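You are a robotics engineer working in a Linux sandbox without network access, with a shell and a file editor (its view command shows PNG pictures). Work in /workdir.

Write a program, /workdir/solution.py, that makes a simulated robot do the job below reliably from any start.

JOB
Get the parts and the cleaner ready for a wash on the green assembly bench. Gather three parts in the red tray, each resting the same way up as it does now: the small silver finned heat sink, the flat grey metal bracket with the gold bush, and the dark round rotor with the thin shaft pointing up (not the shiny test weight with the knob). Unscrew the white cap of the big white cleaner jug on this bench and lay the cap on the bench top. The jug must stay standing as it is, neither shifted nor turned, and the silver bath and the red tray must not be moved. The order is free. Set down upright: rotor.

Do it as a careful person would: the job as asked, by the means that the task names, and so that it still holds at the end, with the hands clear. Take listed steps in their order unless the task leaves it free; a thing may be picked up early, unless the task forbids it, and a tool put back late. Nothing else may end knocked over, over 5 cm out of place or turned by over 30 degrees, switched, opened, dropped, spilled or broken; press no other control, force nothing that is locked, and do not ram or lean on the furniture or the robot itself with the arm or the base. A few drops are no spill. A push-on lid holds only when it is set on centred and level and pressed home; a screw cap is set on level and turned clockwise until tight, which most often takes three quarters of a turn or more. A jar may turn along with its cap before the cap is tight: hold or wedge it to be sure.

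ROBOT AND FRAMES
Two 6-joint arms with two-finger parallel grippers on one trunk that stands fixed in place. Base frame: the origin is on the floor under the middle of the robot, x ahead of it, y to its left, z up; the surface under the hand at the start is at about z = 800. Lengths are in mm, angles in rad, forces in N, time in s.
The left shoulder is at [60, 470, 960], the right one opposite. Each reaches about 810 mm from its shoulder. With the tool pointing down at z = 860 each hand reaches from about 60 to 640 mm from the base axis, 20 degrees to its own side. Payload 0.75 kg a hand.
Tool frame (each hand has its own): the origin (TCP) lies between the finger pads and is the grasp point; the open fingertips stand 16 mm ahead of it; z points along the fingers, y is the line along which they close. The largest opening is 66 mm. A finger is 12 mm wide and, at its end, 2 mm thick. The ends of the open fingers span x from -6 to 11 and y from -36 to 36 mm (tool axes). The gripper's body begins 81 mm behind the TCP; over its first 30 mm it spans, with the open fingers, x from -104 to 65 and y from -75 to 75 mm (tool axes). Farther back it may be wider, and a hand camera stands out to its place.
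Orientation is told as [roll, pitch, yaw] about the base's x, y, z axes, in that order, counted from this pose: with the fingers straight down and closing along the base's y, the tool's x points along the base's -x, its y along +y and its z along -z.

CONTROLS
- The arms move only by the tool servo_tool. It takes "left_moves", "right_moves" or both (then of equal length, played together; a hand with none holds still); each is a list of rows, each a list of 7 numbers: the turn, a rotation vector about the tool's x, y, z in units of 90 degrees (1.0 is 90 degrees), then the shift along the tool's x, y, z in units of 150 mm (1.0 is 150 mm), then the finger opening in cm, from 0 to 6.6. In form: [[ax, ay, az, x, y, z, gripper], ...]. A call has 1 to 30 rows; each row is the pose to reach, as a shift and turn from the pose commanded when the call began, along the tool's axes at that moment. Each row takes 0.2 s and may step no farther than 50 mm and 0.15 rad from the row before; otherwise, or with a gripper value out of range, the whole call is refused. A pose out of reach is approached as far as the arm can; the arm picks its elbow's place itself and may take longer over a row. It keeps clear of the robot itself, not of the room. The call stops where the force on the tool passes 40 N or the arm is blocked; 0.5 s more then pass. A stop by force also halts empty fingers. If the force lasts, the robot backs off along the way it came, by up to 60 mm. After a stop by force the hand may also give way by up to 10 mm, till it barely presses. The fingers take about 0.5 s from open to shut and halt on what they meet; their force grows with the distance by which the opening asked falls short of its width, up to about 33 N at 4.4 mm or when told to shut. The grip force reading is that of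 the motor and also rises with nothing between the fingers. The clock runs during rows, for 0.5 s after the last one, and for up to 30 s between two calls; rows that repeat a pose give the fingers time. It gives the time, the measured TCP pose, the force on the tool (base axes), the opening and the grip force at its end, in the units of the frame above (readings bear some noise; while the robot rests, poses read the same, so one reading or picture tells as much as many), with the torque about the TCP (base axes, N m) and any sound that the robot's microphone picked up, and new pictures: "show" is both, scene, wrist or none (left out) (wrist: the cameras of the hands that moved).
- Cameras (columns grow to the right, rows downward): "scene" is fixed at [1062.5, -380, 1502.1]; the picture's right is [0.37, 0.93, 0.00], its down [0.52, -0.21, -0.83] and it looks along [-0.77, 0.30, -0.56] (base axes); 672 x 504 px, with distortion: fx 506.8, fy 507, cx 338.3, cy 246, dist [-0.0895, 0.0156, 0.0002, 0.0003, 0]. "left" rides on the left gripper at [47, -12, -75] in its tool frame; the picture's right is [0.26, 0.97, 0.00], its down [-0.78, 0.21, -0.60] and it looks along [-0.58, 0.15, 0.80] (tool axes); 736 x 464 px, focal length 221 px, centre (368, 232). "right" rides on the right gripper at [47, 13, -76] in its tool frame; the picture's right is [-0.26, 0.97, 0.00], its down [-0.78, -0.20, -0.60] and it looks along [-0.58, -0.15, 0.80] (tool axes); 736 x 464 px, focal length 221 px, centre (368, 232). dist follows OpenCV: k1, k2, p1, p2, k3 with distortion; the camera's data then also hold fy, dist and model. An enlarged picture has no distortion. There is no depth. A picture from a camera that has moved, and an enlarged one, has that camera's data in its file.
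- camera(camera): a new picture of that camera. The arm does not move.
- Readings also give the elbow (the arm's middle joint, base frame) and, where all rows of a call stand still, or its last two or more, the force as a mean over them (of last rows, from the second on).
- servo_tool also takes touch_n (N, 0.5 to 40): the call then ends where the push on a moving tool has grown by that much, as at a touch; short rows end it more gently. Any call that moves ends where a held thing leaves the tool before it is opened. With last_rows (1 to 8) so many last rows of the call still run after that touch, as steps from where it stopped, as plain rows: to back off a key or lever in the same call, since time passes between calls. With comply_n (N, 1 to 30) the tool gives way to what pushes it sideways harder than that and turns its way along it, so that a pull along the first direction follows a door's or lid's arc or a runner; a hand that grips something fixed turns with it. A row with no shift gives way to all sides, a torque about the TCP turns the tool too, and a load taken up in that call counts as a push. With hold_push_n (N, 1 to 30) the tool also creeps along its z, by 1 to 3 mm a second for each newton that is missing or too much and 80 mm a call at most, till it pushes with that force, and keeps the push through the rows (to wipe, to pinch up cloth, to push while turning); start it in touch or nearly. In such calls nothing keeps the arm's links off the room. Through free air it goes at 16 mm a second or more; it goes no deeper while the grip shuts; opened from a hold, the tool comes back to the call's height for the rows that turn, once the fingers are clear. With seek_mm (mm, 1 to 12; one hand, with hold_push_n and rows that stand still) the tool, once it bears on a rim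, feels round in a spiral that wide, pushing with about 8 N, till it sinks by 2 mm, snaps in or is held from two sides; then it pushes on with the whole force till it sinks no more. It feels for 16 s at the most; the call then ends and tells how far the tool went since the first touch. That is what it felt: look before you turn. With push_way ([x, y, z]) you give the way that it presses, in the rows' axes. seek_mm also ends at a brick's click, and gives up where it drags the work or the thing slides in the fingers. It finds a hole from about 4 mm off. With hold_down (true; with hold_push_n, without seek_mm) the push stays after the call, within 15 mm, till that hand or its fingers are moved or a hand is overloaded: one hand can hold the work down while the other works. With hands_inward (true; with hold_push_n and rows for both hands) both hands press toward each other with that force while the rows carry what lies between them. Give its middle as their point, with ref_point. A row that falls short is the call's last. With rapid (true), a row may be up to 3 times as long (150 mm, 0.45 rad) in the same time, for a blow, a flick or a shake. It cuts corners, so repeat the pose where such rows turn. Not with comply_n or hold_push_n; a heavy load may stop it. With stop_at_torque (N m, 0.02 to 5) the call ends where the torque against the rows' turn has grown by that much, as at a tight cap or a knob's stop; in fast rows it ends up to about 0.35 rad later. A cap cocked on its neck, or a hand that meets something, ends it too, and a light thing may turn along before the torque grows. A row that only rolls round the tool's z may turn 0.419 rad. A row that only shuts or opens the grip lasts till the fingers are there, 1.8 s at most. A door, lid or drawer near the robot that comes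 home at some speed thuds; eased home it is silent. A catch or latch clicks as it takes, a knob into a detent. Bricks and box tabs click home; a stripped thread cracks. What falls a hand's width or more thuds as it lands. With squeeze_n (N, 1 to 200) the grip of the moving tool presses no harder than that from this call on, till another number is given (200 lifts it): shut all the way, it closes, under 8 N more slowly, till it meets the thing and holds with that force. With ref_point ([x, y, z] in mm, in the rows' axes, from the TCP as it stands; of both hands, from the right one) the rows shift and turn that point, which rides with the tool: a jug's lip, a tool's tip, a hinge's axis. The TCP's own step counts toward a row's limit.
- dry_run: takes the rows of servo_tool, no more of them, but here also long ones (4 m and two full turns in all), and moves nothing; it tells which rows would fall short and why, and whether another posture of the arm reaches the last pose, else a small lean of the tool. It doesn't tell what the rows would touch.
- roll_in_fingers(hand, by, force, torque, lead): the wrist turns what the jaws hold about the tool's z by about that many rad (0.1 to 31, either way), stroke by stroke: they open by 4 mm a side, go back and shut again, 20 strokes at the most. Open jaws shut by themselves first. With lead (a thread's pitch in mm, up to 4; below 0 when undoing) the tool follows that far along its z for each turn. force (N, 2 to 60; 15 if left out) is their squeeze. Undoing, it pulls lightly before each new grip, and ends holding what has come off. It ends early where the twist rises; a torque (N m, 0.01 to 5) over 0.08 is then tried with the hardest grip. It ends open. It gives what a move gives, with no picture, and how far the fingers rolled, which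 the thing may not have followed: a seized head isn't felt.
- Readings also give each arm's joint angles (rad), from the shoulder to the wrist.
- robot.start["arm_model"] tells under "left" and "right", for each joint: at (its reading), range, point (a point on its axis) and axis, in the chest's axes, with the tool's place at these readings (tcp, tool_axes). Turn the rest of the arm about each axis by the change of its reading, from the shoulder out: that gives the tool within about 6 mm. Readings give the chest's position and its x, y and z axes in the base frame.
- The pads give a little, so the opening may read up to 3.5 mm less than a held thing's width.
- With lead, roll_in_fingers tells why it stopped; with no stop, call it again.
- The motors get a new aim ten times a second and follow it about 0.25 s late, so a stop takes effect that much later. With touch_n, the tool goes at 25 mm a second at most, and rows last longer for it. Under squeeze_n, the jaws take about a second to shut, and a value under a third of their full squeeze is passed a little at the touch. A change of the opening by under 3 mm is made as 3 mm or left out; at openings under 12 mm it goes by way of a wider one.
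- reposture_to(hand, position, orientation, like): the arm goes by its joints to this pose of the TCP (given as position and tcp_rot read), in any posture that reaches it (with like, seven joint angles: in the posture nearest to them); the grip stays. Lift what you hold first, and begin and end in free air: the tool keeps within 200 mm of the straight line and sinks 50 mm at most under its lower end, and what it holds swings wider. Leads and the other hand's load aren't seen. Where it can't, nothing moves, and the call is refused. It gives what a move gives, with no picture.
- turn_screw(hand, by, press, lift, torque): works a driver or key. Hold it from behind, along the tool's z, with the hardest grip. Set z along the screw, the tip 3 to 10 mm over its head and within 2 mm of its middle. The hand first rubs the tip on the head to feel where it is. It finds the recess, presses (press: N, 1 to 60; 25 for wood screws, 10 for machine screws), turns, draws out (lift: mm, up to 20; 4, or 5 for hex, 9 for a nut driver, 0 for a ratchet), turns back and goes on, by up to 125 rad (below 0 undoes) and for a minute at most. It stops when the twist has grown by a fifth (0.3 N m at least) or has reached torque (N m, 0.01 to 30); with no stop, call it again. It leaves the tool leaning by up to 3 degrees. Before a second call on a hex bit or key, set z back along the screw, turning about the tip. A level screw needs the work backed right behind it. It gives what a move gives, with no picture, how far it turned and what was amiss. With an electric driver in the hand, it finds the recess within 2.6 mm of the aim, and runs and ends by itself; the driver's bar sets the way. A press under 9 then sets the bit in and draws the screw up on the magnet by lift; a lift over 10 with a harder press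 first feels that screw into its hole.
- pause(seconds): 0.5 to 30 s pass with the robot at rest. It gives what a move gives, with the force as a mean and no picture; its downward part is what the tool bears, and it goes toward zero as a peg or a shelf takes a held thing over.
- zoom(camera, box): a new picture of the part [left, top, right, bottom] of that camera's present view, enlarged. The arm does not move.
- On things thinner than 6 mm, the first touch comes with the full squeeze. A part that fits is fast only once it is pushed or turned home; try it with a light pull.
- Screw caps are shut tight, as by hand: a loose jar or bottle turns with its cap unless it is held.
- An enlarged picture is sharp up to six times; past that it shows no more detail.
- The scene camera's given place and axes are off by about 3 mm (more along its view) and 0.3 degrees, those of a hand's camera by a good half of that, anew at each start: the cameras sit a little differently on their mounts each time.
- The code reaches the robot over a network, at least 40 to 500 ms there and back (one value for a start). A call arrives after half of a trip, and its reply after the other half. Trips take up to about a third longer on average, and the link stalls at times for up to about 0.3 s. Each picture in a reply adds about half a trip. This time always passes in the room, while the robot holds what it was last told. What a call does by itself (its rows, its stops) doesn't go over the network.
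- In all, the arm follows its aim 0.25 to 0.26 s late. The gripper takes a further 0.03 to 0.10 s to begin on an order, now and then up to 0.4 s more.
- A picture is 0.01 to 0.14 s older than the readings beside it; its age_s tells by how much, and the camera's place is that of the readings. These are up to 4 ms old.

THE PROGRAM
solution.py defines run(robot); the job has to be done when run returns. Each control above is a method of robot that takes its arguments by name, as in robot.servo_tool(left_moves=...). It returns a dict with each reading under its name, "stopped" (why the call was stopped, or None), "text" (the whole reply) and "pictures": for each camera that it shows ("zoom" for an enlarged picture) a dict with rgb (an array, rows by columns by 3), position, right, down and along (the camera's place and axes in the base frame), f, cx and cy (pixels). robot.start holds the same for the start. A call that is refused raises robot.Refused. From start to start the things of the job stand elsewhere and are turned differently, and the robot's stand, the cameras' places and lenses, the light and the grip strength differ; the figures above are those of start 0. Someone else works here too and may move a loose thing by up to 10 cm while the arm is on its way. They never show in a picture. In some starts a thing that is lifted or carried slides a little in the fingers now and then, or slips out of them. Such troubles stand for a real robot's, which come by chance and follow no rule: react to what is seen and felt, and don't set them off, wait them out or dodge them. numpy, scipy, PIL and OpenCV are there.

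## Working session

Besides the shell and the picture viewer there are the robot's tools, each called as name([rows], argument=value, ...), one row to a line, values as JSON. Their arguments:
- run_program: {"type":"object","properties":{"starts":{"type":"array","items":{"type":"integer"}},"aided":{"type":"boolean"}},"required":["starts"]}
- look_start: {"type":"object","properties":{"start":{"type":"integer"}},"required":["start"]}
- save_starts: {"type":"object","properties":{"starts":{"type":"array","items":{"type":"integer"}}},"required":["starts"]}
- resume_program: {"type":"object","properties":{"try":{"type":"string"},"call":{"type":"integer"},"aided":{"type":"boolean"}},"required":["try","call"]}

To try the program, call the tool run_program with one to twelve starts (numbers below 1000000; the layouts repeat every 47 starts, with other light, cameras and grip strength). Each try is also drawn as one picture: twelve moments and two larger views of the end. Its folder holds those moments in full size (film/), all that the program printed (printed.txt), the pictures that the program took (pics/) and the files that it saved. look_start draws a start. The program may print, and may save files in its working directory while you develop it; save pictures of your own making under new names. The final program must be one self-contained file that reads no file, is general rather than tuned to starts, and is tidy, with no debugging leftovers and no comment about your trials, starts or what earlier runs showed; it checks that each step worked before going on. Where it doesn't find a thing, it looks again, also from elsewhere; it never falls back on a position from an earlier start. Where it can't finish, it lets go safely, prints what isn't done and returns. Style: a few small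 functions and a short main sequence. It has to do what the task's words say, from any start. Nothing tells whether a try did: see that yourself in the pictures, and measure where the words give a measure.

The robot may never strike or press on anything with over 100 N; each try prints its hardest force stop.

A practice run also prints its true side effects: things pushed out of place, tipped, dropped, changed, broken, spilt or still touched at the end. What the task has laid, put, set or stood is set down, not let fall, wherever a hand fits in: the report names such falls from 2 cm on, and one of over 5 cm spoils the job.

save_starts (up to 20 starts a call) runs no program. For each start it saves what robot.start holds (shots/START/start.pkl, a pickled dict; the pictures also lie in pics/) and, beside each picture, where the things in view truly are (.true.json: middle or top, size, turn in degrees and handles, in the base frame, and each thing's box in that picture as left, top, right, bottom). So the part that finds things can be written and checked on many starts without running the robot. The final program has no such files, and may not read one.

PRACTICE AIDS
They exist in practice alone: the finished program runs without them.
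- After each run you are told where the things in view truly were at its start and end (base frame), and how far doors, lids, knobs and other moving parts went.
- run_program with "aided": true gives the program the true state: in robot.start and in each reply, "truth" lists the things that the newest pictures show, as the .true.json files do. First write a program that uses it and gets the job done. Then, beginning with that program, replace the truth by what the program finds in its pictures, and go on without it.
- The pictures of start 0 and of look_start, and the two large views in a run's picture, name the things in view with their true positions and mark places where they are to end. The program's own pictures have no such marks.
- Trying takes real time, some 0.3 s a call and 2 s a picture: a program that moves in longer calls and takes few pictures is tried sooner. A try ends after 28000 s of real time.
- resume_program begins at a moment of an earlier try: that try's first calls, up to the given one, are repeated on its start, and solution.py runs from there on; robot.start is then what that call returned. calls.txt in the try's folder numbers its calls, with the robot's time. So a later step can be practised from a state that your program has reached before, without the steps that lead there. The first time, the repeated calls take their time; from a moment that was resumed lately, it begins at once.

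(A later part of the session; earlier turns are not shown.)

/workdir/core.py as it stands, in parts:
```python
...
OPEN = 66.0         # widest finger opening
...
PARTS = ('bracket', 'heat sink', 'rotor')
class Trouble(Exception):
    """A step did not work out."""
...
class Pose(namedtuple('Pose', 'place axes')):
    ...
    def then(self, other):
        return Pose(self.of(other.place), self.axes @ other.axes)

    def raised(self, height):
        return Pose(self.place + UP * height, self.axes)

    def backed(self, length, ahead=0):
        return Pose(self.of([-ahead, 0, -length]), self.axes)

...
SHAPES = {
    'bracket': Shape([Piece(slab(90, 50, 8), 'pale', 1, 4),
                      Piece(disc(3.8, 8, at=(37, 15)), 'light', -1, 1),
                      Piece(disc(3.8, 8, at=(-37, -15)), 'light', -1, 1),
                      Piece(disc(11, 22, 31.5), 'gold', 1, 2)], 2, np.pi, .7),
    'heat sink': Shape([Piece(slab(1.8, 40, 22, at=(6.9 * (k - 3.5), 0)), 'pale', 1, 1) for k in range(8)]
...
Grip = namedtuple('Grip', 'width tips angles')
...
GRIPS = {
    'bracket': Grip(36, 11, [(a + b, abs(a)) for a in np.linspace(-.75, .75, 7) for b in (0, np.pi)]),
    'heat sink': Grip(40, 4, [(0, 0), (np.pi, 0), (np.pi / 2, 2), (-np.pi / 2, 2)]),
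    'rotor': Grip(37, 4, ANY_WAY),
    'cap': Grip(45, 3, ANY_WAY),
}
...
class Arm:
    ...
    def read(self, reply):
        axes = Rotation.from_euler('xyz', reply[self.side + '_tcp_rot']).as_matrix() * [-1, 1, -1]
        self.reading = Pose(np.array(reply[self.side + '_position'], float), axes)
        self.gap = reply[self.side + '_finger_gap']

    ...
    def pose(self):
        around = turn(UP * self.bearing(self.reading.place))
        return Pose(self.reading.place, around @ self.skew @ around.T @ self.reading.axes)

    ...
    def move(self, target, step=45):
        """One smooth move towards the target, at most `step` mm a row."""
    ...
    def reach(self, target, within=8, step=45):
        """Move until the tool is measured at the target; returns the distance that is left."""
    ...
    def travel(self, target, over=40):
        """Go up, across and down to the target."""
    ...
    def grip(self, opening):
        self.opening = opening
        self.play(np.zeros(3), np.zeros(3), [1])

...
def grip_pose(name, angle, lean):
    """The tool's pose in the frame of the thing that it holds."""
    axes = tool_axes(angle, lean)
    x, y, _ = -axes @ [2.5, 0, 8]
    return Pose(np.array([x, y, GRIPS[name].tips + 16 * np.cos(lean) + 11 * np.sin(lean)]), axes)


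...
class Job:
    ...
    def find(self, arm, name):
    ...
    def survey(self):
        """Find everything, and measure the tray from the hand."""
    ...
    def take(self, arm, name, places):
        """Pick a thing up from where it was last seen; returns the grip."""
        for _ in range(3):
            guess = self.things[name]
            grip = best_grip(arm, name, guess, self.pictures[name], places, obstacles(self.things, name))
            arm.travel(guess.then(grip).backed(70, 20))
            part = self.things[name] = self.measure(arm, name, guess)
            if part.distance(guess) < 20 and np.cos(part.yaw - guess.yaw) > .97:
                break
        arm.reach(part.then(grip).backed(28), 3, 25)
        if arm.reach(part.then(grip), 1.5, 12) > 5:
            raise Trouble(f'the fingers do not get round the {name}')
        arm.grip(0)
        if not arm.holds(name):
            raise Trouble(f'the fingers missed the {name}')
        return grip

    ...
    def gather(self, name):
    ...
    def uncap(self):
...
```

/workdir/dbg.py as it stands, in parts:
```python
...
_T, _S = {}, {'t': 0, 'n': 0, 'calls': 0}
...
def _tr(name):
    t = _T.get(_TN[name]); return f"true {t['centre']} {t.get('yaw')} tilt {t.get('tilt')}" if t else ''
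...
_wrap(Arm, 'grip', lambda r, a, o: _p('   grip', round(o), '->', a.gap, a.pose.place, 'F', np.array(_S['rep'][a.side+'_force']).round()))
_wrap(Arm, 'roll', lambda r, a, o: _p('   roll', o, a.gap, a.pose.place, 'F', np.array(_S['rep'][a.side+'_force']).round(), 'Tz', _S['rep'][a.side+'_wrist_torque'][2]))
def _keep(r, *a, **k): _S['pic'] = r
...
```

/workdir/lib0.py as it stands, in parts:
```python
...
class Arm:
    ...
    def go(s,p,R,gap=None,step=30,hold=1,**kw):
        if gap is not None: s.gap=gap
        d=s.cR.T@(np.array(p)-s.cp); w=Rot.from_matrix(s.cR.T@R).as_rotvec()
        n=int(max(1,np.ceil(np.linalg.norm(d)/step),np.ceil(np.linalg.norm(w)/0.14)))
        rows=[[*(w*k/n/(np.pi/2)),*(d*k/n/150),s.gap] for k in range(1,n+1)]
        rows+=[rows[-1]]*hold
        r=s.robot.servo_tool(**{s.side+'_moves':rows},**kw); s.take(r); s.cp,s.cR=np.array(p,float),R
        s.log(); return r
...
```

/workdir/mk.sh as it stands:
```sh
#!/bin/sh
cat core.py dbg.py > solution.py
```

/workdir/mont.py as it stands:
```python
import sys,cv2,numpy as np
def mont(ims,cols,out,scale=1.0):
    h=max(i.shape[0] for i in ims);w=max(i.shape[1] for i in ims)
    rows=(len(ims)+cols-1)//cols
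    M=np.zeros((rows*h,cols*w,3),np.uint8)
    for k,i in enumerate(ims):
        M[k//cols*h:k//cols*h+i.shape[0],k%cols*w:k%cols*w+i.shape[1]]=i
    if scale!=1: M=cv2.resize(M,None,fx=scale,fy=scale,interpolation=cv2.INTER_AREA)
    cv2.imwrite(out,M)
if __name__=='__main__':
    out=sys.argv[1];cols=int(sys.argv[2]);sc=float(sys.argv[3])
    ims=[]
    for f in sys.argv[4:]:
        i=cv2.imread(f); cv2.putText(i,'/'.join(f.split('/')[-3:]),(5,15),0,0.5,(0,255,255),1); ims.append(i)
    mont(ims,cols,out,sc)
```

run_program(starts=[3], aided=true)

```text
start 3: the program ran to its end; ended at 26 s after 16 calls; force stops 0; side effects: none; picture: runs/009_start3/film.png
truly, at the start (base frame, mm): heat sink middle [401.0, -349.0, 811.0], turned -156.0 degrees; tray middle [478.0, 27.0, 811.0], turned 180.0 degrees; bracket middle [559.0, -241.0, 811.0], turned -22.0 degrees; magnet rotor middle [615.0, -116.0, 825.0], turned 161.0 degrees; cleaner jug middle [449.0, 261.0, 997.0], turned 0.0 degrees; assembly bench top top [704.0, 450.0, 800.0], turned -90.0 degrees; cleaner jug cap middle [404.0, 261.0, 1108.0], turned 0.0 degrees; ultrasonic bath middle [445.0, 265.0, 890.0], turned 0.0 degrees
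truly, at the end (base frame, mm): heat sink middle [401.0, -349.0, 811.0], turned -156.0 degrees; tray middle [478.0, 27.0, 811.0], turned 180.0 degrees; bracket middle [558.0, -241.0, 811.0], turned -20.0 degrees; magnet rotor middle [615.0, -116.0, 825.0], turned 161.0 degrees; cleaner jug middle [449.0, 261.0, 997.0], turned 0.0 degrees; assembly bench top top [704.0, 450.0, 800.0], turned -90.0 degrees; bracket bush middle [558.0, -241.0, 823.0], slid to 0.0 (shut 0.0, open 8.0); connector pin row middle [730.0, -90.0, 826.0], slid to 0.0 (shut 0.0, open 6.0); connector middle [730.0, -90.0, 811.0], turned -96.0 degrees; cleaner jug cap middle [404.0, 261.0, 1108.0], turned 0.0 degrees; control unit screw middle [668.0, -3.0, 835.0], slid to 6.0 (shut 0.0, open 6.0); control unit lid middle [670.0, 43.0, 832.0], turned to -0.0 degrees (shut 0.0, open 110.0); control unit middle [670.0, 43.0, 815.0], turned -93.0 degrees; test weight middle [820.0, -70.0, 822.0], turned -90.0 degrees; ultrasonic bath middle [445.0, 265.0, 890.0], turned 0.0 degrees; relay middle [933.0, -95.0, 820.0], turned -92.0 degrees
truly, parts that move: bracket bush slides from 0 (shut) to 8 (open) mm: 0 at the start, 0 to 0 on the way, 0 at the end; ultrasonic bath timer knob turns from 0 (shut) to 270 (open) degrees: 0 at the start, 0 to 0 on the way, 0 at the end; control unit screw slides from 0 (shut) to 6 (open) mm: 6 at the start, 0 to 6 on the way, 6 at the end; ultrasonic bath power button slides from 0 (shut) to 2 (open) mm: -0 at the start, -0 to -0 on the way, -0 at the end; control unit lid turns from 0 (shut) to 110 (open) degrees: -0 at the start, -0 to -0 on the way, -0 at the end; connector pin row slides from 0 (shut) to 6 (open) mm: 0 at the start, 0 to 0 on the way, 0 at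 the end; ioniser power switch turns from 0 (shut) to 90 (open) degrees: 0 at the start, 0 to 0 on the way, 0 at the end
^^^^^
  File "solution.py", line 648, in run
    job.gather(name)
    ~~~~~~~~~~^^^^^^
  File "solution.py", line 598, in gather
    arm.reach(arm.pose.raised(CARRY), 10, 30)
    ~~~~~~~~~^^^^^^^^^^^^^^^^^^^^^^^^^^^^^^^^
  File "solution.py", line 341, in reach
    self.move(target, step)
    ~~~~~~~~~^^^^^^^^^^^^^^
  File "solution.py", line 679, in new
    try: r = old(*a, **k)
             ~~~^^^^^^^^^
  File "solution.py", line 336, in move
    raise Trouble(stopped)
<run_path>.Trouble: stopped in row 4 (right hand): the held thing left the tool; the commanded pose is now the measured one
```

```bash
cd /workdir; cat runs/009_start3/log.txt | head -30 | cut -c1-220; ls runs/009_start3
```

```text
[1 0s] FIND bath [0.67] [402.3 263.7 800. ] -0 true [404.0, 261.0, 1108.0] 0.0 tilt 0
[2 0s] FIND bracket [0.83] [ 557.3 -239.4  800. ] 158 true [559.0, -241.0, 811.0] -22.0 tilt 0
[3 0s] FIND heat sink [0.89] [ 398.9 -346.4  800. ] 24 true [401.0, -349.0, 811.0] -156.0 tilt 0
[4 0s] FIND rotor [0.91] [ 613.3 -113.9  800. ] -0 true [615.0, -116.0, 825.0] 161.0 tilt 0
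[5 0s] FIND tray [0.95] [476.9  30.5 800. ] -1 true [478.0, 27.0, 811.0] 180.0 tilt 0
[6 10s]      move r [ 392.8  -70.5 1060. ] err [-0.9 -3.3 -3.3] [-1.   0.3 -0.6] F [-10. -14.  -5.] g 66.0 q [ 0.9  0.2  1.3 -0.   1.1  0. ] 
[7 11s]      move r [ 392.8  -70.5 1060. ] err [-0.7  0.3 -0.9] [-0.3 -0.2  0.5] F [ -9. -12.  -5.] g 66.0 q [ 0.9  0.2  1.3 -0.   1.1 -0. ] 
[8 11s] INSPECT 1 tray [0.95] [478.6  27.7 796.8] -1 guess [476.9  30.5 800. ] -1 true [478.0, 27.0, 811.0] 180.0 tilt 0 skew [-2.  -0.   2.2]
[8 11s] GRIP bracket angle 180 lean 0.33
[9 16s]      move r [ 553.6 -237.9  942.4] err [-1.8  2.6  3.5] [-0.2 -2.6  0.2] F [-18. -11.  -4.] g 66.0 q [ 0.5  0.5  1.2 -0.3  1.2  1. ] 
[10 17s]      move r [ 553.6 -237.9  902.4] err [4.2 0.8 5.1] [-0.1 -0.5 -0.7] F [4. 2. 6.] g 66.0 q [ 0.5  0.6  1.2 -0.3  1.1  1. ] 
[11 17s] INSPECT 2 bracket [0.92] [ 561.6 -241.3  797.7] 158 guess [ 557.3 -239.4  800. ] 158 true [559.0, -241.0, 811.0] -22.0 tilt 0 skew [-1.3  0.1  2.2]
[12 19s]      move r [ 553.  -237.7  853.9] err [ 0.5 -1.7 -0.7] [0.3 0.2 0. ] F [4. 1. 7.] g 66.0 q [ 0.5  0.7  1.3 -0.3  1.   1.1] 
[13 21s]      move r [ 561.3 -241.2  827.4] err [-4.6 -0.8 -3.7] [-0.2  0.7  0.4] F [-12.  -6.   3.] g 66.0 q [ 0.5  0.7  1.3 -0.3  0.9  1.1] 
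[14 22s]      move r [ 561.3 -241.2  827.4] err [ 0.7  0.1 -0.9] [-0.2 -0.2  0. ] F [-18. -10.   1.] g 66.0 q [ 0.5  0.7  1.3 -0.3  0.9  1.1] 
[15 24s]    grip 0 -> 34.2 [ 562.3 -241.1  826.5] F [-11.  -6.   2.]
[16 26s]    TEXT right joints allow a turn about the tool's z of: [1.92, -4.014] / stopped in row 4 (right hand): the held thing left the tool; the commanded pose is now the measured one
[16 26s]      move r [ 562.3 -241.1  896.5] err [ -2.   -0.8 -23.3] [-1.   2.  -0.2] F [3. 3. 1.] g 0.0 q [ 0.5  0.7  1.2 -0.3  1.1  1.1] stopped in row 4 (right hand): the held thing left the tool; the commanded pose is
[16 26s] Traceback (most recent call last):
  File "solution.py", line 703, in run
    try: _run(_Spy(robot))
         ~~~~^^^^^^^^^^^^^
  File "solution.py", line 648, in run
    job.gather(name)
    ~~~~~~~~~~^^^^^^
  File "solution.py", line 598, in gather
    arm.reach(arm.pose.raised(CARRY), 10, 30)
    ~~~~~~~~~^^^^^^^^^^^^^^^^^^^^^^^^^^^^^^^^
  File "solution.py", line 341, in reach
    self.move(target, step)
calls.txt
film
film.png
ins01.pkl
ins02.pkl
log.txt
pics
printed.txt
solution.py
```

```bash
cd /workdir; ls runs/009_start3/film runs/009_start3/pics | tr '\n' ' '; python mont.py v/a.png 2 1.0 runs/009_start3/pics/007_zoom.png $(ls runs/009_start3/film/*.png | tail -3)
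```

```text
runs/009_start3/film: 00_0s.png 01_0s.png 02_6s.png 03_6s.png 04_11s.png 05_11s.png 06_16s.png 07_16s.png 08_22s.png 09_22s.png 10_26s.png 11_26s.png  runs/009_start3/pics: 000_left.json 000_left.png 000_right.json 000_right.png 000_scene.json 000_scene.png 001_zoom.json 001_zoom.png 002_zoom.json 002_zoom.png 003_zoom.json 003_zoom.png 004_zoom.json 004_zoom.png 005_zoom.json 005_zoom.png 010_zoom.json 010_zoom.png 014_zoom.json 014_zoom.png [ WARN:0@0.009] global loadsave.cpp:275 findDecoder imread_('runs/009_start3/pics/007_zoom.png'): can't open/read file: check file path/integrity
Traceback (most recent call last):
  File "/workdir/mont.py", line 15, in <module>
    mont(ims,cols,out,sc)
    ~~~~^^^^^^^^^^^^^^^^^
  File "/workdir/mont.py", line 3, in mont
    h=max(i.shape[0] for i in ims);w=max(i.shape[1] for i in ims)
  File "/workdir/mont.py", line 3, in <genexpr>
    h=max(i.shape[0] for i in ims);w=max(i.shape[1] for i in ims)
          ^^^^^^^
AttributeError: 'NoneType' object has no attribute 'shape'
```

View /workdir/runs/009_start3/film.png

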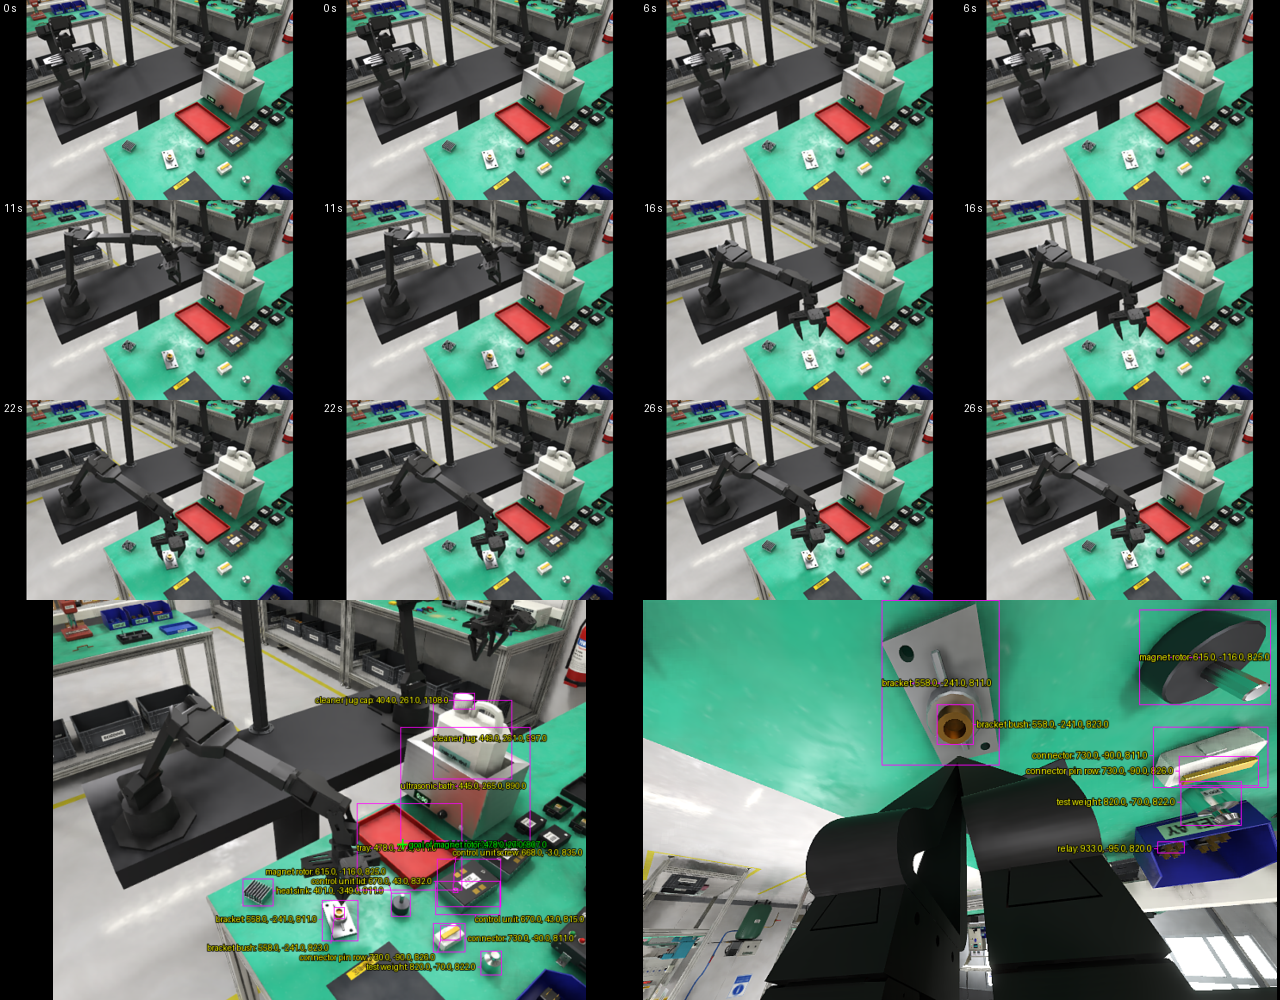

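```bash
cd /workdir; cat lib0.py > solution.py; cat >> solution.py <<'E'
def run(robot):
    np.set_printoptions(suppress=True,linewidth=200,precision=1)
    A=Arm(robot,'right'); A.log=lambda:print('p',A.p,'F',A.F,'g',A.g,A.r['right_grasp_force'],A.r['stopped'])
    def z():
        r=robot.zoom(camera='scene',box=[310,340,410,420]); 
        print('   ',[(t['centre'],t.get('tilt')) for t in r['truth'] if t['name']=='bracket'])
    z()
    A.go(A.cp,A.cR,gap=0); z()
    robot.zoom(camera='right',box=[250,80,490,260])
    for k in range(6):
        A.go(A.cp+[0,0,8],A.cR,step=8,hold=0); z()
E
```

```text
(no output)
```

resume_program(try="009_start3", call=14, aided=true)

```text
start 3: the program ran to its end; ended at 33 s after 16 calls; force stops 0; side effects: new bracket is still touched; picture: runs/010_start3/film.png
truly, at the start (base frame, mm): heat sink middle [401.0, -349.0, 811.0], turned -156.0 degrees; tray middle [478.0, 27.0, 811.0], turned 180.0 degrees; bracket middle [559.0, -241.0, 811.0], turned -22.0 degrees; magnet rotor middle [615.0, -116.0, 825.0], turned 161.0 degrees; cleaner jug middle [449.0, 261.0, 997.0], turned 0.0 degrees; assembly bench top top [704.0, 450.0, 800.0], turned -90.0 degrees; cleaner jug cap middle [404.0, 261.0, 1108.0], turned 0.0 degrees; ultrasonic bath middle [445.0, 265.0, 890.0], turned 0.0 degrees
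truly, at the end (base frame, mm): heat sink middle [401.0, -349.0, 811.0], turned -156.0 degrees; tray middle [478.0, 27.0, 811.0], turned 180.0 degrees; bracket middle [557.0, -241.0, 832.0], turned -22.0 degrees; magnet rotor middle [615.0, -116.0, 825.0], turned 161.0 degrees; cleaner jug middle [449.0, 261.0, 997.0], turned 0.0 degrees; assembly bench top top [704.0, 450.0, 800.0], turned -90.0 degrees; bracket bush middle [557.0, -241.0, 844.0], slid to 0.0 (shut 0.0, open 8.0); connector pin row middle [730.0, -90.0, 826.0], slid to 0.0 (shut 0.0, open 6.0); connector middle [730.0, -90.0, 811.0], turned -96.0 degrees; cleaner jug cap middle [404.0, 261.0, 1108.0], turned 0.0 degrees; control unit screw middle [668.0, -3.0, 835.0], slid to 6.0 (shut 0.0, open 6.0); control unit lid middle [670.0, 43.0, 832.0], turned to -0.0 degrees (shut 0.0, open 110.0); control unit middle [670.0, 43.0, 815.0], turned -93.0 degrees; test weight middle [820.0, -70.0, 822.0], turned -90.0 degrees; ultrasonic bath middle [445.0, 265.0, 890.0], turned 0.0 degrees; control unit screw middle [673.0, 147.0, 841.0], slid to 0.0 (shut 0.0, open 6.0)
truly, parts that move: bracket bush slides from 0 (shut) to 8 (open) mm: 0 at the start, 0 to 0 on the way, 0 at the end; ultrasonic bath timer knob turns from 0 (shut) to 270 (open) degrees: 0 at the start, 0 to 0 on the way, 0 at the end; control unit screw slides from 0 (shut) to 6 (open) mm: 6 at the start, 0 to 6 on the way, 0 at the end; ultrasonic bath power button slides from 0 (shut) to 2 (open) mm: -0 at the start, -0 to -0 on the way, -0 at the end; control unit lid turns from 0 (shut) to 110 (open) degrees: -0 at the start, -0 to -0 on the way, -0 at the end; connector pin row slides from 0 (shut) to 6 (open) mm: 0 at the start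, 0 to 0 on the way, 0 at the end; ioniser power switch turns from 0 (shut) to 90 (open) degrees: 0 at the start, 0 to 0 on the way, 0 at the end
    [([559.0, -241.0, 811.0], 0)]
p [ 562.6 -241.3  826.4] F [-11.6  -7.    2.2] g 34.2 25.9 None
    [([561.0, -238.0, 811.0], 0)]
p [ 561.7 -241.9  826.8] F [-11.1  -5.6  -1.7] g 34.2 26.0 None
    [([559.0, -239.0, 811.0], 0)]
p [ 559.5 -243.   827.5] F [-7.3 -4.3 -6.5] g 34.2 26.2 None
    [([557.0, -240.0, 812.0], 1)]
p [ 558.4 -243.8  829.7] F [-4.6 -3.  -9.5] g 34.2 26.2 None
    [([556.0, -241.0, 814.0], 2)]
p [ 558.1 -244.1  832.2] F [ -2.2  -0.9 -10.1] g 34.2 26.0 None
    [([556.0, -241.0, 817.0], 2)]
p [ 557.6 -244.5  839.1] F [ -0.6  -0.1 -10.5] g 34.2 25.8 None
    [([556.0, -242.0, 825.0], 2)]
p [ 558.9 -243.5  846.8] F [ -0.8  -0.9 -10.3] g 34.2 26.0 None
    [([556.0, -241.0, 832.0], 2)]
```

```bash
cd /workdir; ls runs/010_start3/pics | tr '\n' ' '; python mont.py v/a.png 2 1.0 $(ls runs/010_start3/pics/*zoom.png | sed -n '1p;2p;3p;9p')
```

```text
020_zoom.json 020_zoom.png 022_zoom.json 022_zoom.png 023_zoom.json 023_zoom.png 025_zoom.json 025_zoom.png 027_zoom.json 027_zoom.png 030_zoom.json 030_zoom.png 032_zoom.json 032_zoom.png 034_zoom.json 034_zoom.png 037_zoom.json 037_zoom.png 
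```

View /workdir/v/a.png

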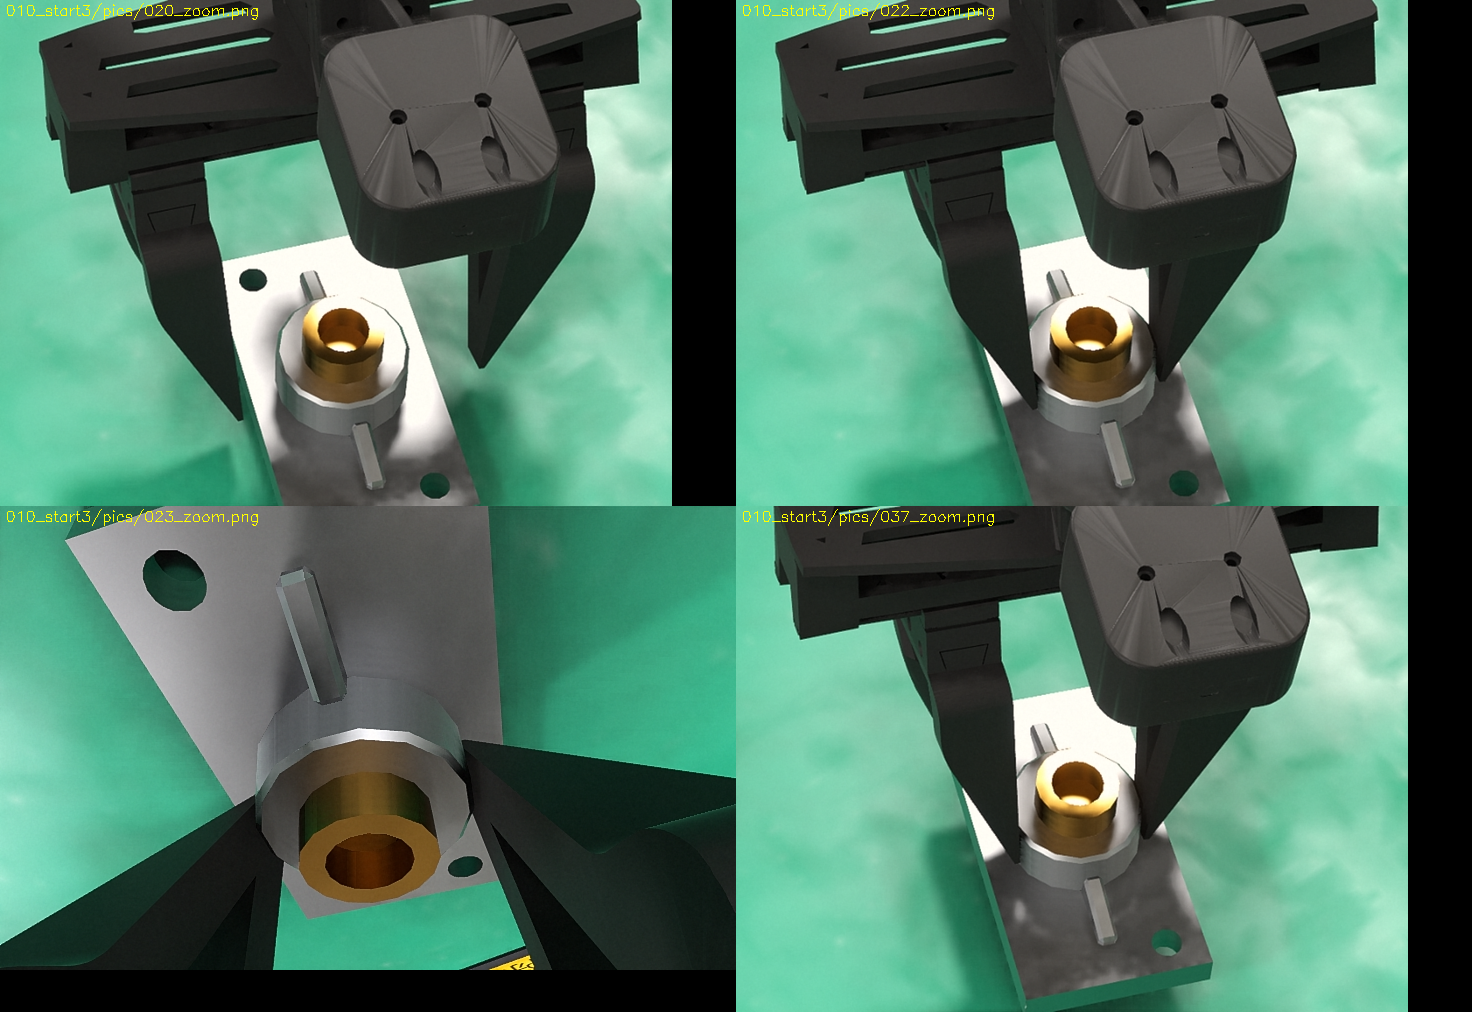

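```bash
cd /workdir; cat lib0.py > solution.py; cat >> solution.py <<'E'
def run(robot):
    np.set_printoptions(suppress=True,linewidth=200,precision=1)
    A=Arm(robot,'right'); A.log=lambda:print('p',A.p,'g',A.g,A.r['stopped'],end='')
    def z():
        r=robot.zoom(camera='scene',box=[290,300,430,420]); 
        print('   ',[(t['centre'],t.get('tilt')) for t in r['truth'] if t['name']=='bracket'])
    A.go(A.cp,A.cR,gap=0); z()
    for k in range(6):
        A.go(A.cp+[0,0,16],A.cR,step=8,hold=0); z()
    for k in range(4):
        A.go(A.cp+[0,60*(-1)**k,0],A.cR,step=30,hold=0); z()
E
```

```text
(no output)
```

resume_program(try="009_start3", call=14, aided=true)

```text
start 3: the program ran to its end; ended at 41 s after 22 calls; force stops 0; side effects: new bracket is still touched; picture: runs/011_start3/film.png
truly, at the start (base frame, mm): heat sink middle [401.0, -349.0, 811.0], turned -156.0 degrees; tray middle [478.0, 27.0, 811.0], turned 180.0 degrees; bracket middle [559.0, -241.0, 811.0], turned -22.0 degrees; magnet rotor middle [615.0, -116.0, 825.0], turned 161.0 degrees; cleaner jug middle [449.0, 261.0, 997.0], turned 0.0 degrees; assembly bench top top [704.0, 450.0, 800.0], turned -90.0 degrees; cleaner jug cap middle [404.0, 261.0, 1108.0], turned 0.0 degrees; ultrasonic bath middle [445.0, 265.0, 890.0], turned 0.0 degrees
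truly, at the end (base frame, mm): heat sink middle [401.0, -349.0, 811.0], turned -156.0 degrees; tray middle [478.0, 27.0, 811.0], turned 180.0 degrees; bracket middle [560.0, -238.0, 885.0], turned -21.0 degrees; magnet rotor middle [615.0, -116.0, 825.0], turned 161.0 degrees; cleaner jug middle [449.0, 261.0, 997.0], turned 0.0 degrees; assembly bench top top [704.0, 450.0, 800.0], turned -90.0 degrees; bracket bush middle [560.0, -238.0, 897.0], slid to 0.0 (shut 0.0, open 8.0); connector pin row middle [730.0, -90.0, 826.0], slid to 0.0 (shut 0.0, open 6.0); cleaner jug cap middle [404.0, 261.0, 1108.0], turned 0.0 degrees; connector middle [730.0, -90.0, 811.0], turned -96.0 degrees; control unit screw middle [668.0, -3.0, 835.0], slid to 6.0 (shut 0.0, open 6.0); control unit lid middle [670.0, 43.0, 832.0], turned to -0.0 degrees (shut 0.0, open 110.0); control unit middle [670.0, 43.0, 815.0], turned -93.0 degrees; test weight middle [820.0, -70.0, 822.0], turned -90.0 degrees; ultrasonic bath middle [445.0, 265.0, 890.0], turned 0.0 degrees; control unit screw middle [673.0, 147.0, 841.0], slid to 0.0 (shut 0.0, open 6.0)
truly, parts that move: bracket bush slides from 0 (shut) to 8 (open) mm: 0 at the start, 0 to 0 on the way, 0 at the end; connector pin row slides from 0 (shut) to 6 (open) mm: 0 at the start, 0 to 0 on the way, 0 at the end; control unit screw slides from 0 (shut) to 6 (open) mm: 6 at the start, 0 to 6 on the way, 0 at the end; control unit lid turns from 0 (shut) to 110 (open) degrees: -0 at the start, -0 to -0 on the way, -0 at the end; ioniser power switch turns from 0 (shut) to 90 (open) degrees: 0 at the start, 0 to 0 on the way, 0 at the end; ultrasonic bath power button slides from 0 (shut) to 2 (open) mm: -0 at the start, -0 to -0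 on the way, -0 at the end
p [ 562.6 -241.3  826.3] g 34.2 None    [([560.0, -238.0, 811.0], 0)]
p [ 560.7 -242.2  828.9] g 34.2 None    [([558.0, -239.0, 814.0], 1)]
p [ 557.6 -244.2  830.9] g 34.2 None    [([555.0, -242.0, 816.0], 3)]
p [ 558.3 -243.9  846.1] g 34.2 None    [([556.0, -241.0, 831.0], 3)]
p [ 559.6 -243.   862. ] g 34.2 None    [([557.0, -241.0, 847.0], 3)]
p [ 560.3 -242.6  877.9] g 34.2 None    [([558.0, -240.0, 863.0], 3)]
p [ 560.  -242.7  894.1] g 34.2 None    [([557.0, -241.0, 879.0], 3)]
p [ 562.4 -183.1  919.8] g 34.2 None    [([561.0, -180.0, 905.0], 0)]
p [ 562.5 -239.   900. ] g 34.2 None    [([560.0, -237.0, 884.0], 2)]
p [ 563.7 -182.2  921. ] g 34.2 None    [([561.0, -180.0, 906.0], 0)]
p [ 562.7 -240.   900.3] g 34.2 None    [([560.0, -238.0, 885.0], 2)]
```

```bash
cd /workdir; cat lib0.py > solution.py; cat >> solution.py <<'E'
def run(robot):
    np.set_printoptions(suppress=True,linewidth=200,precision=1)
    A=Arm(robot,'right'); A.log=lambda:None
    p0=A.p.copy()
    def z():
        r=robot.zoom(camera='scene',box=[290,300,430,420]); 
        print('p',A.p,'g',A.g,A.r['stopped'],[(t['centre'],t.get('tilt')) for t in r['truth'] if t['name']=='bracket'])
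    for k in range(4):
        A.go(A.cp,A.cR,gap=0)
        A.go(A.cp+[0,0,70],A.cR,step=24,hold=0); z()
        if A.r['stopped']: A.cp,A.cR=A.p.copy(),A.R.copy(); A.go(A.cp,A.cR,gap=6.6)
        A.go(A.cp+p0+[0,0,20]-A.p,A.cR);A.go(A.cp+p0+[0,0,10]-A.p,A.cR);A.go(A.cp+p0-A.p,A.cR); A.go(A.cp,A.cR,gap=6.6)
E
```

```text
(no output)
```

resume_program(try="009_start3", call=14, aided=true)

```text
start 3: the program ran to its end; ended at 55 s after 28 calls; force stops 0; side effects: none; picture: runs/012_start3/film.png
truly, at the start (base frame, mm): heat sink middle [401.0, -349.0, 811.0], turned -156.0 degrees; tray middle [478.0, 27.0, 811.0], turned 180.0 degrees; bracket middle [559.0, -241.0, 811.0], turned -22.0 degrees; magnet rotor middle [615.0, -116.0, 825.0], turned 161.0 degrees; cleaner jug middle [449.0, 261.0, 997.0], turned 0.0 degrees; assembly bench top top [704.0, 450.0, 800.0], turned -90.0 degrees; cleaner jug cap middle [404.0, 261.0, 1108.0], turned 0.0 degrees; ultrasonic bath middle [445.0, 265.0, 890.0], turned 0.0 degrees
truly, at the end (base frame, mm): heat sink middle [401.0, -349.0, 811.0], turned -156.0 degrees; tray middle [478.0, 27.0, 811.0], turned 180.0 degrees; bracket middle [560.0, -238.0, 811.0], turned -21.0 degrees; magnet rotor middle [615.0, -116.0, 825.0], turned 161.0 degrees; cleaner jug middle [449.0, 261.0, 997.0], turned 0.0 degrees; assembly bench top top [704.0, 450.0, 800.0], turned -90.0 degrees; bracket bush middle [560.0, -238.0, 823.0], slid to 0.0 (shut 0.0, open 8.0); connector pin row middle [730.0, -90.0, 826.0], slid to 0.0 (shut 0.0, open 6.0); connector middle [730.0, -90.0, 811.0], turned -96.0 degrees; cleaner jug cap middle [404.0, 261.0, 1108.0], turned 0.0 degrees; control unit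 screw middle [668.0, -3.0, 835.0], slid to 6.0 (shut 0.0, open 6.0); control unit lid middle [670.0, 43.0, 832.0], turned to -0.0 degrees (shut 0.0, open 110.0); control unit middle [670.0, 43.0, 815.0], turned -93.0 degrees; test weight middle [820.0, -70.0, 822.0], turned -90.0 degrees; ultrasonic bath middle [445.0, 265.0, 890.0], turned 0.0 degrees; ioniser power switch middle [938.0, -230.0, 840.0], turned to 0.0 degrees (shut 0.0, open 90.0)
truly, parts that move: bracket bush slides from 0 (shut) to 8 (open) mm: 0 at the start, 0 to 0 on the way, 0 at the end; connector pin row slides from 0 (shut) to 6 (open) mm: 0 at the start, 0 to 0 on the way, 0 at the end; control unit screw slides from 0 (shut) to 6 (open) mm: 6 at the start, 6 to 6 on the way, 6 at the end; control unit lid turns from 0 (shut) to 110 (open) degrees: -0 at the start, -0 to -0 on the way, -0 at the end; ioniser power switch turns from 0 (shut) to 90 (open) degrees: 0 at the start, 0 to 0 on the way, 0 at the end
p [ 559.6 -242.7  867.8] g 34.2 None [([557.0, -240.0, 853.0], 3)]
p [ 556.2 -246.   866.9] g 34.2 None [([553.0, -244.0, 853.0], 3)]
p [ 555.7 -244.3  866. ] g 34.2 None [([553.0, -242.0, 851.0], 3)]
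p [ 556.4 -245.7  865. ] g 34.2 None [([553.0, -243.0, 851.0], 3)]
```

```bash
cd /workdir; python - <<'E'
s=open('core.py').read()
def rep(a,b,n=1):
    global s
    assert s.count(a)>=1,a
    s=s.replace(a,b)
rep("'bracket': Grip(36, 11,","'bracket': Grip(36, 7.5,")
rep("'heat sink': Grip(40, 4,","'heat sink': Grip(40, 3,")
rep("'rotor': Grip(37, 4,","'rotor': Grip(37, 3,")
rep("GRIPS[name].tips + 16 * np.cos(lean) + 11 * np.sin(lean)","GRIPS[name].tips + 16 * np.cos(lean) + 8 * np.sin(lean)")
rep("""        arm.reach(part.then(grip).backed(28), 3, 25)
        if arm.reach(part.then(grip), 1.5, 12) > 5:
            raise Trouble(f'the fingers do not get round the {name}')
        arm.grip(0)
""","""        target = part.then(grip)
        arm.reach(target.backed(30), 3, 25)
        if arm.reach(target.raised(4), 1.5, 12) > 5:
            raise Trouble(f'the fingers do not get round the {name}')
        arm.grip(min(SHAPES[name].radius * 0 + GRIPS[name].width + 8 + 10 * (name == 'heat sink'), OPEN))
        arm.move(target)
        arm.grip(0)
""")
a=s.index("def run(robot):")
s=s[:a]+'''def run(robot):
    job = Job(robot)
    job.survey()
    for _ in range(3):
        for name in PARTS:
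            for _ in range(2):
                if name not in job.done:
                    try:
                        job.gather(name)
                        job.done.add(name)
                    except Trouble as trouble:
                        print(name, trouble)
                        job.right.grip(OPEN)
                        job.right.reach(job.right.pose.raised(60), 20)
                        job.right.travel(job.right.home, 0)
                        job.find(job.right, name)
    job.right.travel(job.right.home, 0)
    job.uncap()
    job.left.reach(job.left.pose.raised(330), 20)
'''
open('core.py','w').write(s)
s=open('dbg.py').read()
rep("""'Tz', _S['rep'][a.side+'_wrist_torque'][2]))""","""'Tz', _S['rep'][a.side+'_wrist_torque'][2], _capt(a, o)))
def _capt(a, o):
    if o < 0 or not _T: return ''
    a.robot.zoom(camera='left', box=[200,40,540,260]); return _tr('cap') + str(_T['cleaner jug'])[22:75]""")
open('dbg.py','w').write(s)
E
./mk.sh
```

```text
(no output)
```

run_program(starts=[3], aided=true)

```text
start 3: the program ran to its end; ended at 433 s after 308 calls; force stops 0; side effects: none; picture: runs/013_start3/film.png
truly, at the start (base frame, mm): heat sink middle [401.0, -349.0, 811.0], turned -156.0 degrees; tray middle [478.0, 27.0, 811.0], turned 180.0 degrees; bracket middle [559.0, -241.0, 811.0], turned -22.0 degrees; magnet rotor middle [615.0, -116.0, 825.0], turned 161.0 degrees; cleaner jug middle [449.0, 261.0, 997.0], turned 0.0 degrees; assembly bench top top [704.0, 450.0, 800.0], turned -90.0 degrees; cleaner jug cap middle [404.0, 261.0, 1108.0], turned 0.0 degrees; ultrasonic bath middle [445.0, 265.0, 890.0], turned 0.0 degrees
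truly, at the end (base frame, mm): heat sink middle [422.0, 5.0, 815.0], turned -119.0 degrees; tray middle [478.0, 27.0, 811.0], turned 180.0 degrees; bracket middle [513.0, 27.0, 815.0], turned 47.0 degrees; magnet rotor middle [451.0, 74.0, 829.0], turned 148.0 degrees; cleaner jug middle [448.0, 261.0, 997.0], turned 0.0 degrees; assembly bench top top [704.0, 450.0, 800.0], turned -90.0 degrees; cleaner jug cap middle [414.0, 490.0, 811.0], turned -155.0 degrees; ultrasonic bath middle [445.0, 265.0, 890.0], turned 0.0 degrees
truly, parts that move: bracket bush slides from 0 (shut) to 8 (open) mm: 0 at the start, 0 to 0 on the way, 0 at the end; ultrasonic bath timer knob turns from 0 (shut) to 270 (open) degrees: 0 at the start, 0 to 0 on the way, 0 at the end; control unit screw slides from 0 (shut) to 6 (open) mm: 6 at the start, 0 to 6 on the way, 0 at the end; ultrasonic bath power button slides from 0 (shut) to 2 (open) mm: -0 at the start, -0 to -0 on the way, -0 at the end; control unit lid turns from 0 (shut) to 110 (open) degrees: -0 at the start, -0 to -0 on the way, -0 at the end; connector pin row slides from 0 (shut) to 6 (open) mm: 0 at the start, 0 to 0 on the way, 0 at the end; ioniser power switch turns from 0 (shut) to 90 (open) degrees: 0 at the start, 0 to 0 on the way, 0 at the end; control unit lid turns from 0 (shut) to 110 (open) degrees: -0 at the start, -0 to -0 on the way, -0 at the end
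bracket stopped in row 4 (right hand): the held thing left the tool; the commanded pose is now the measured one
bracket the fingers do not get round the bracket
rotor the fingers do not get round the rotor
rotor the fingers do not get round the rotor
bracket stopped in row 4 (right hand): the held thing left the tool; the commanded pose is now the measured one
```

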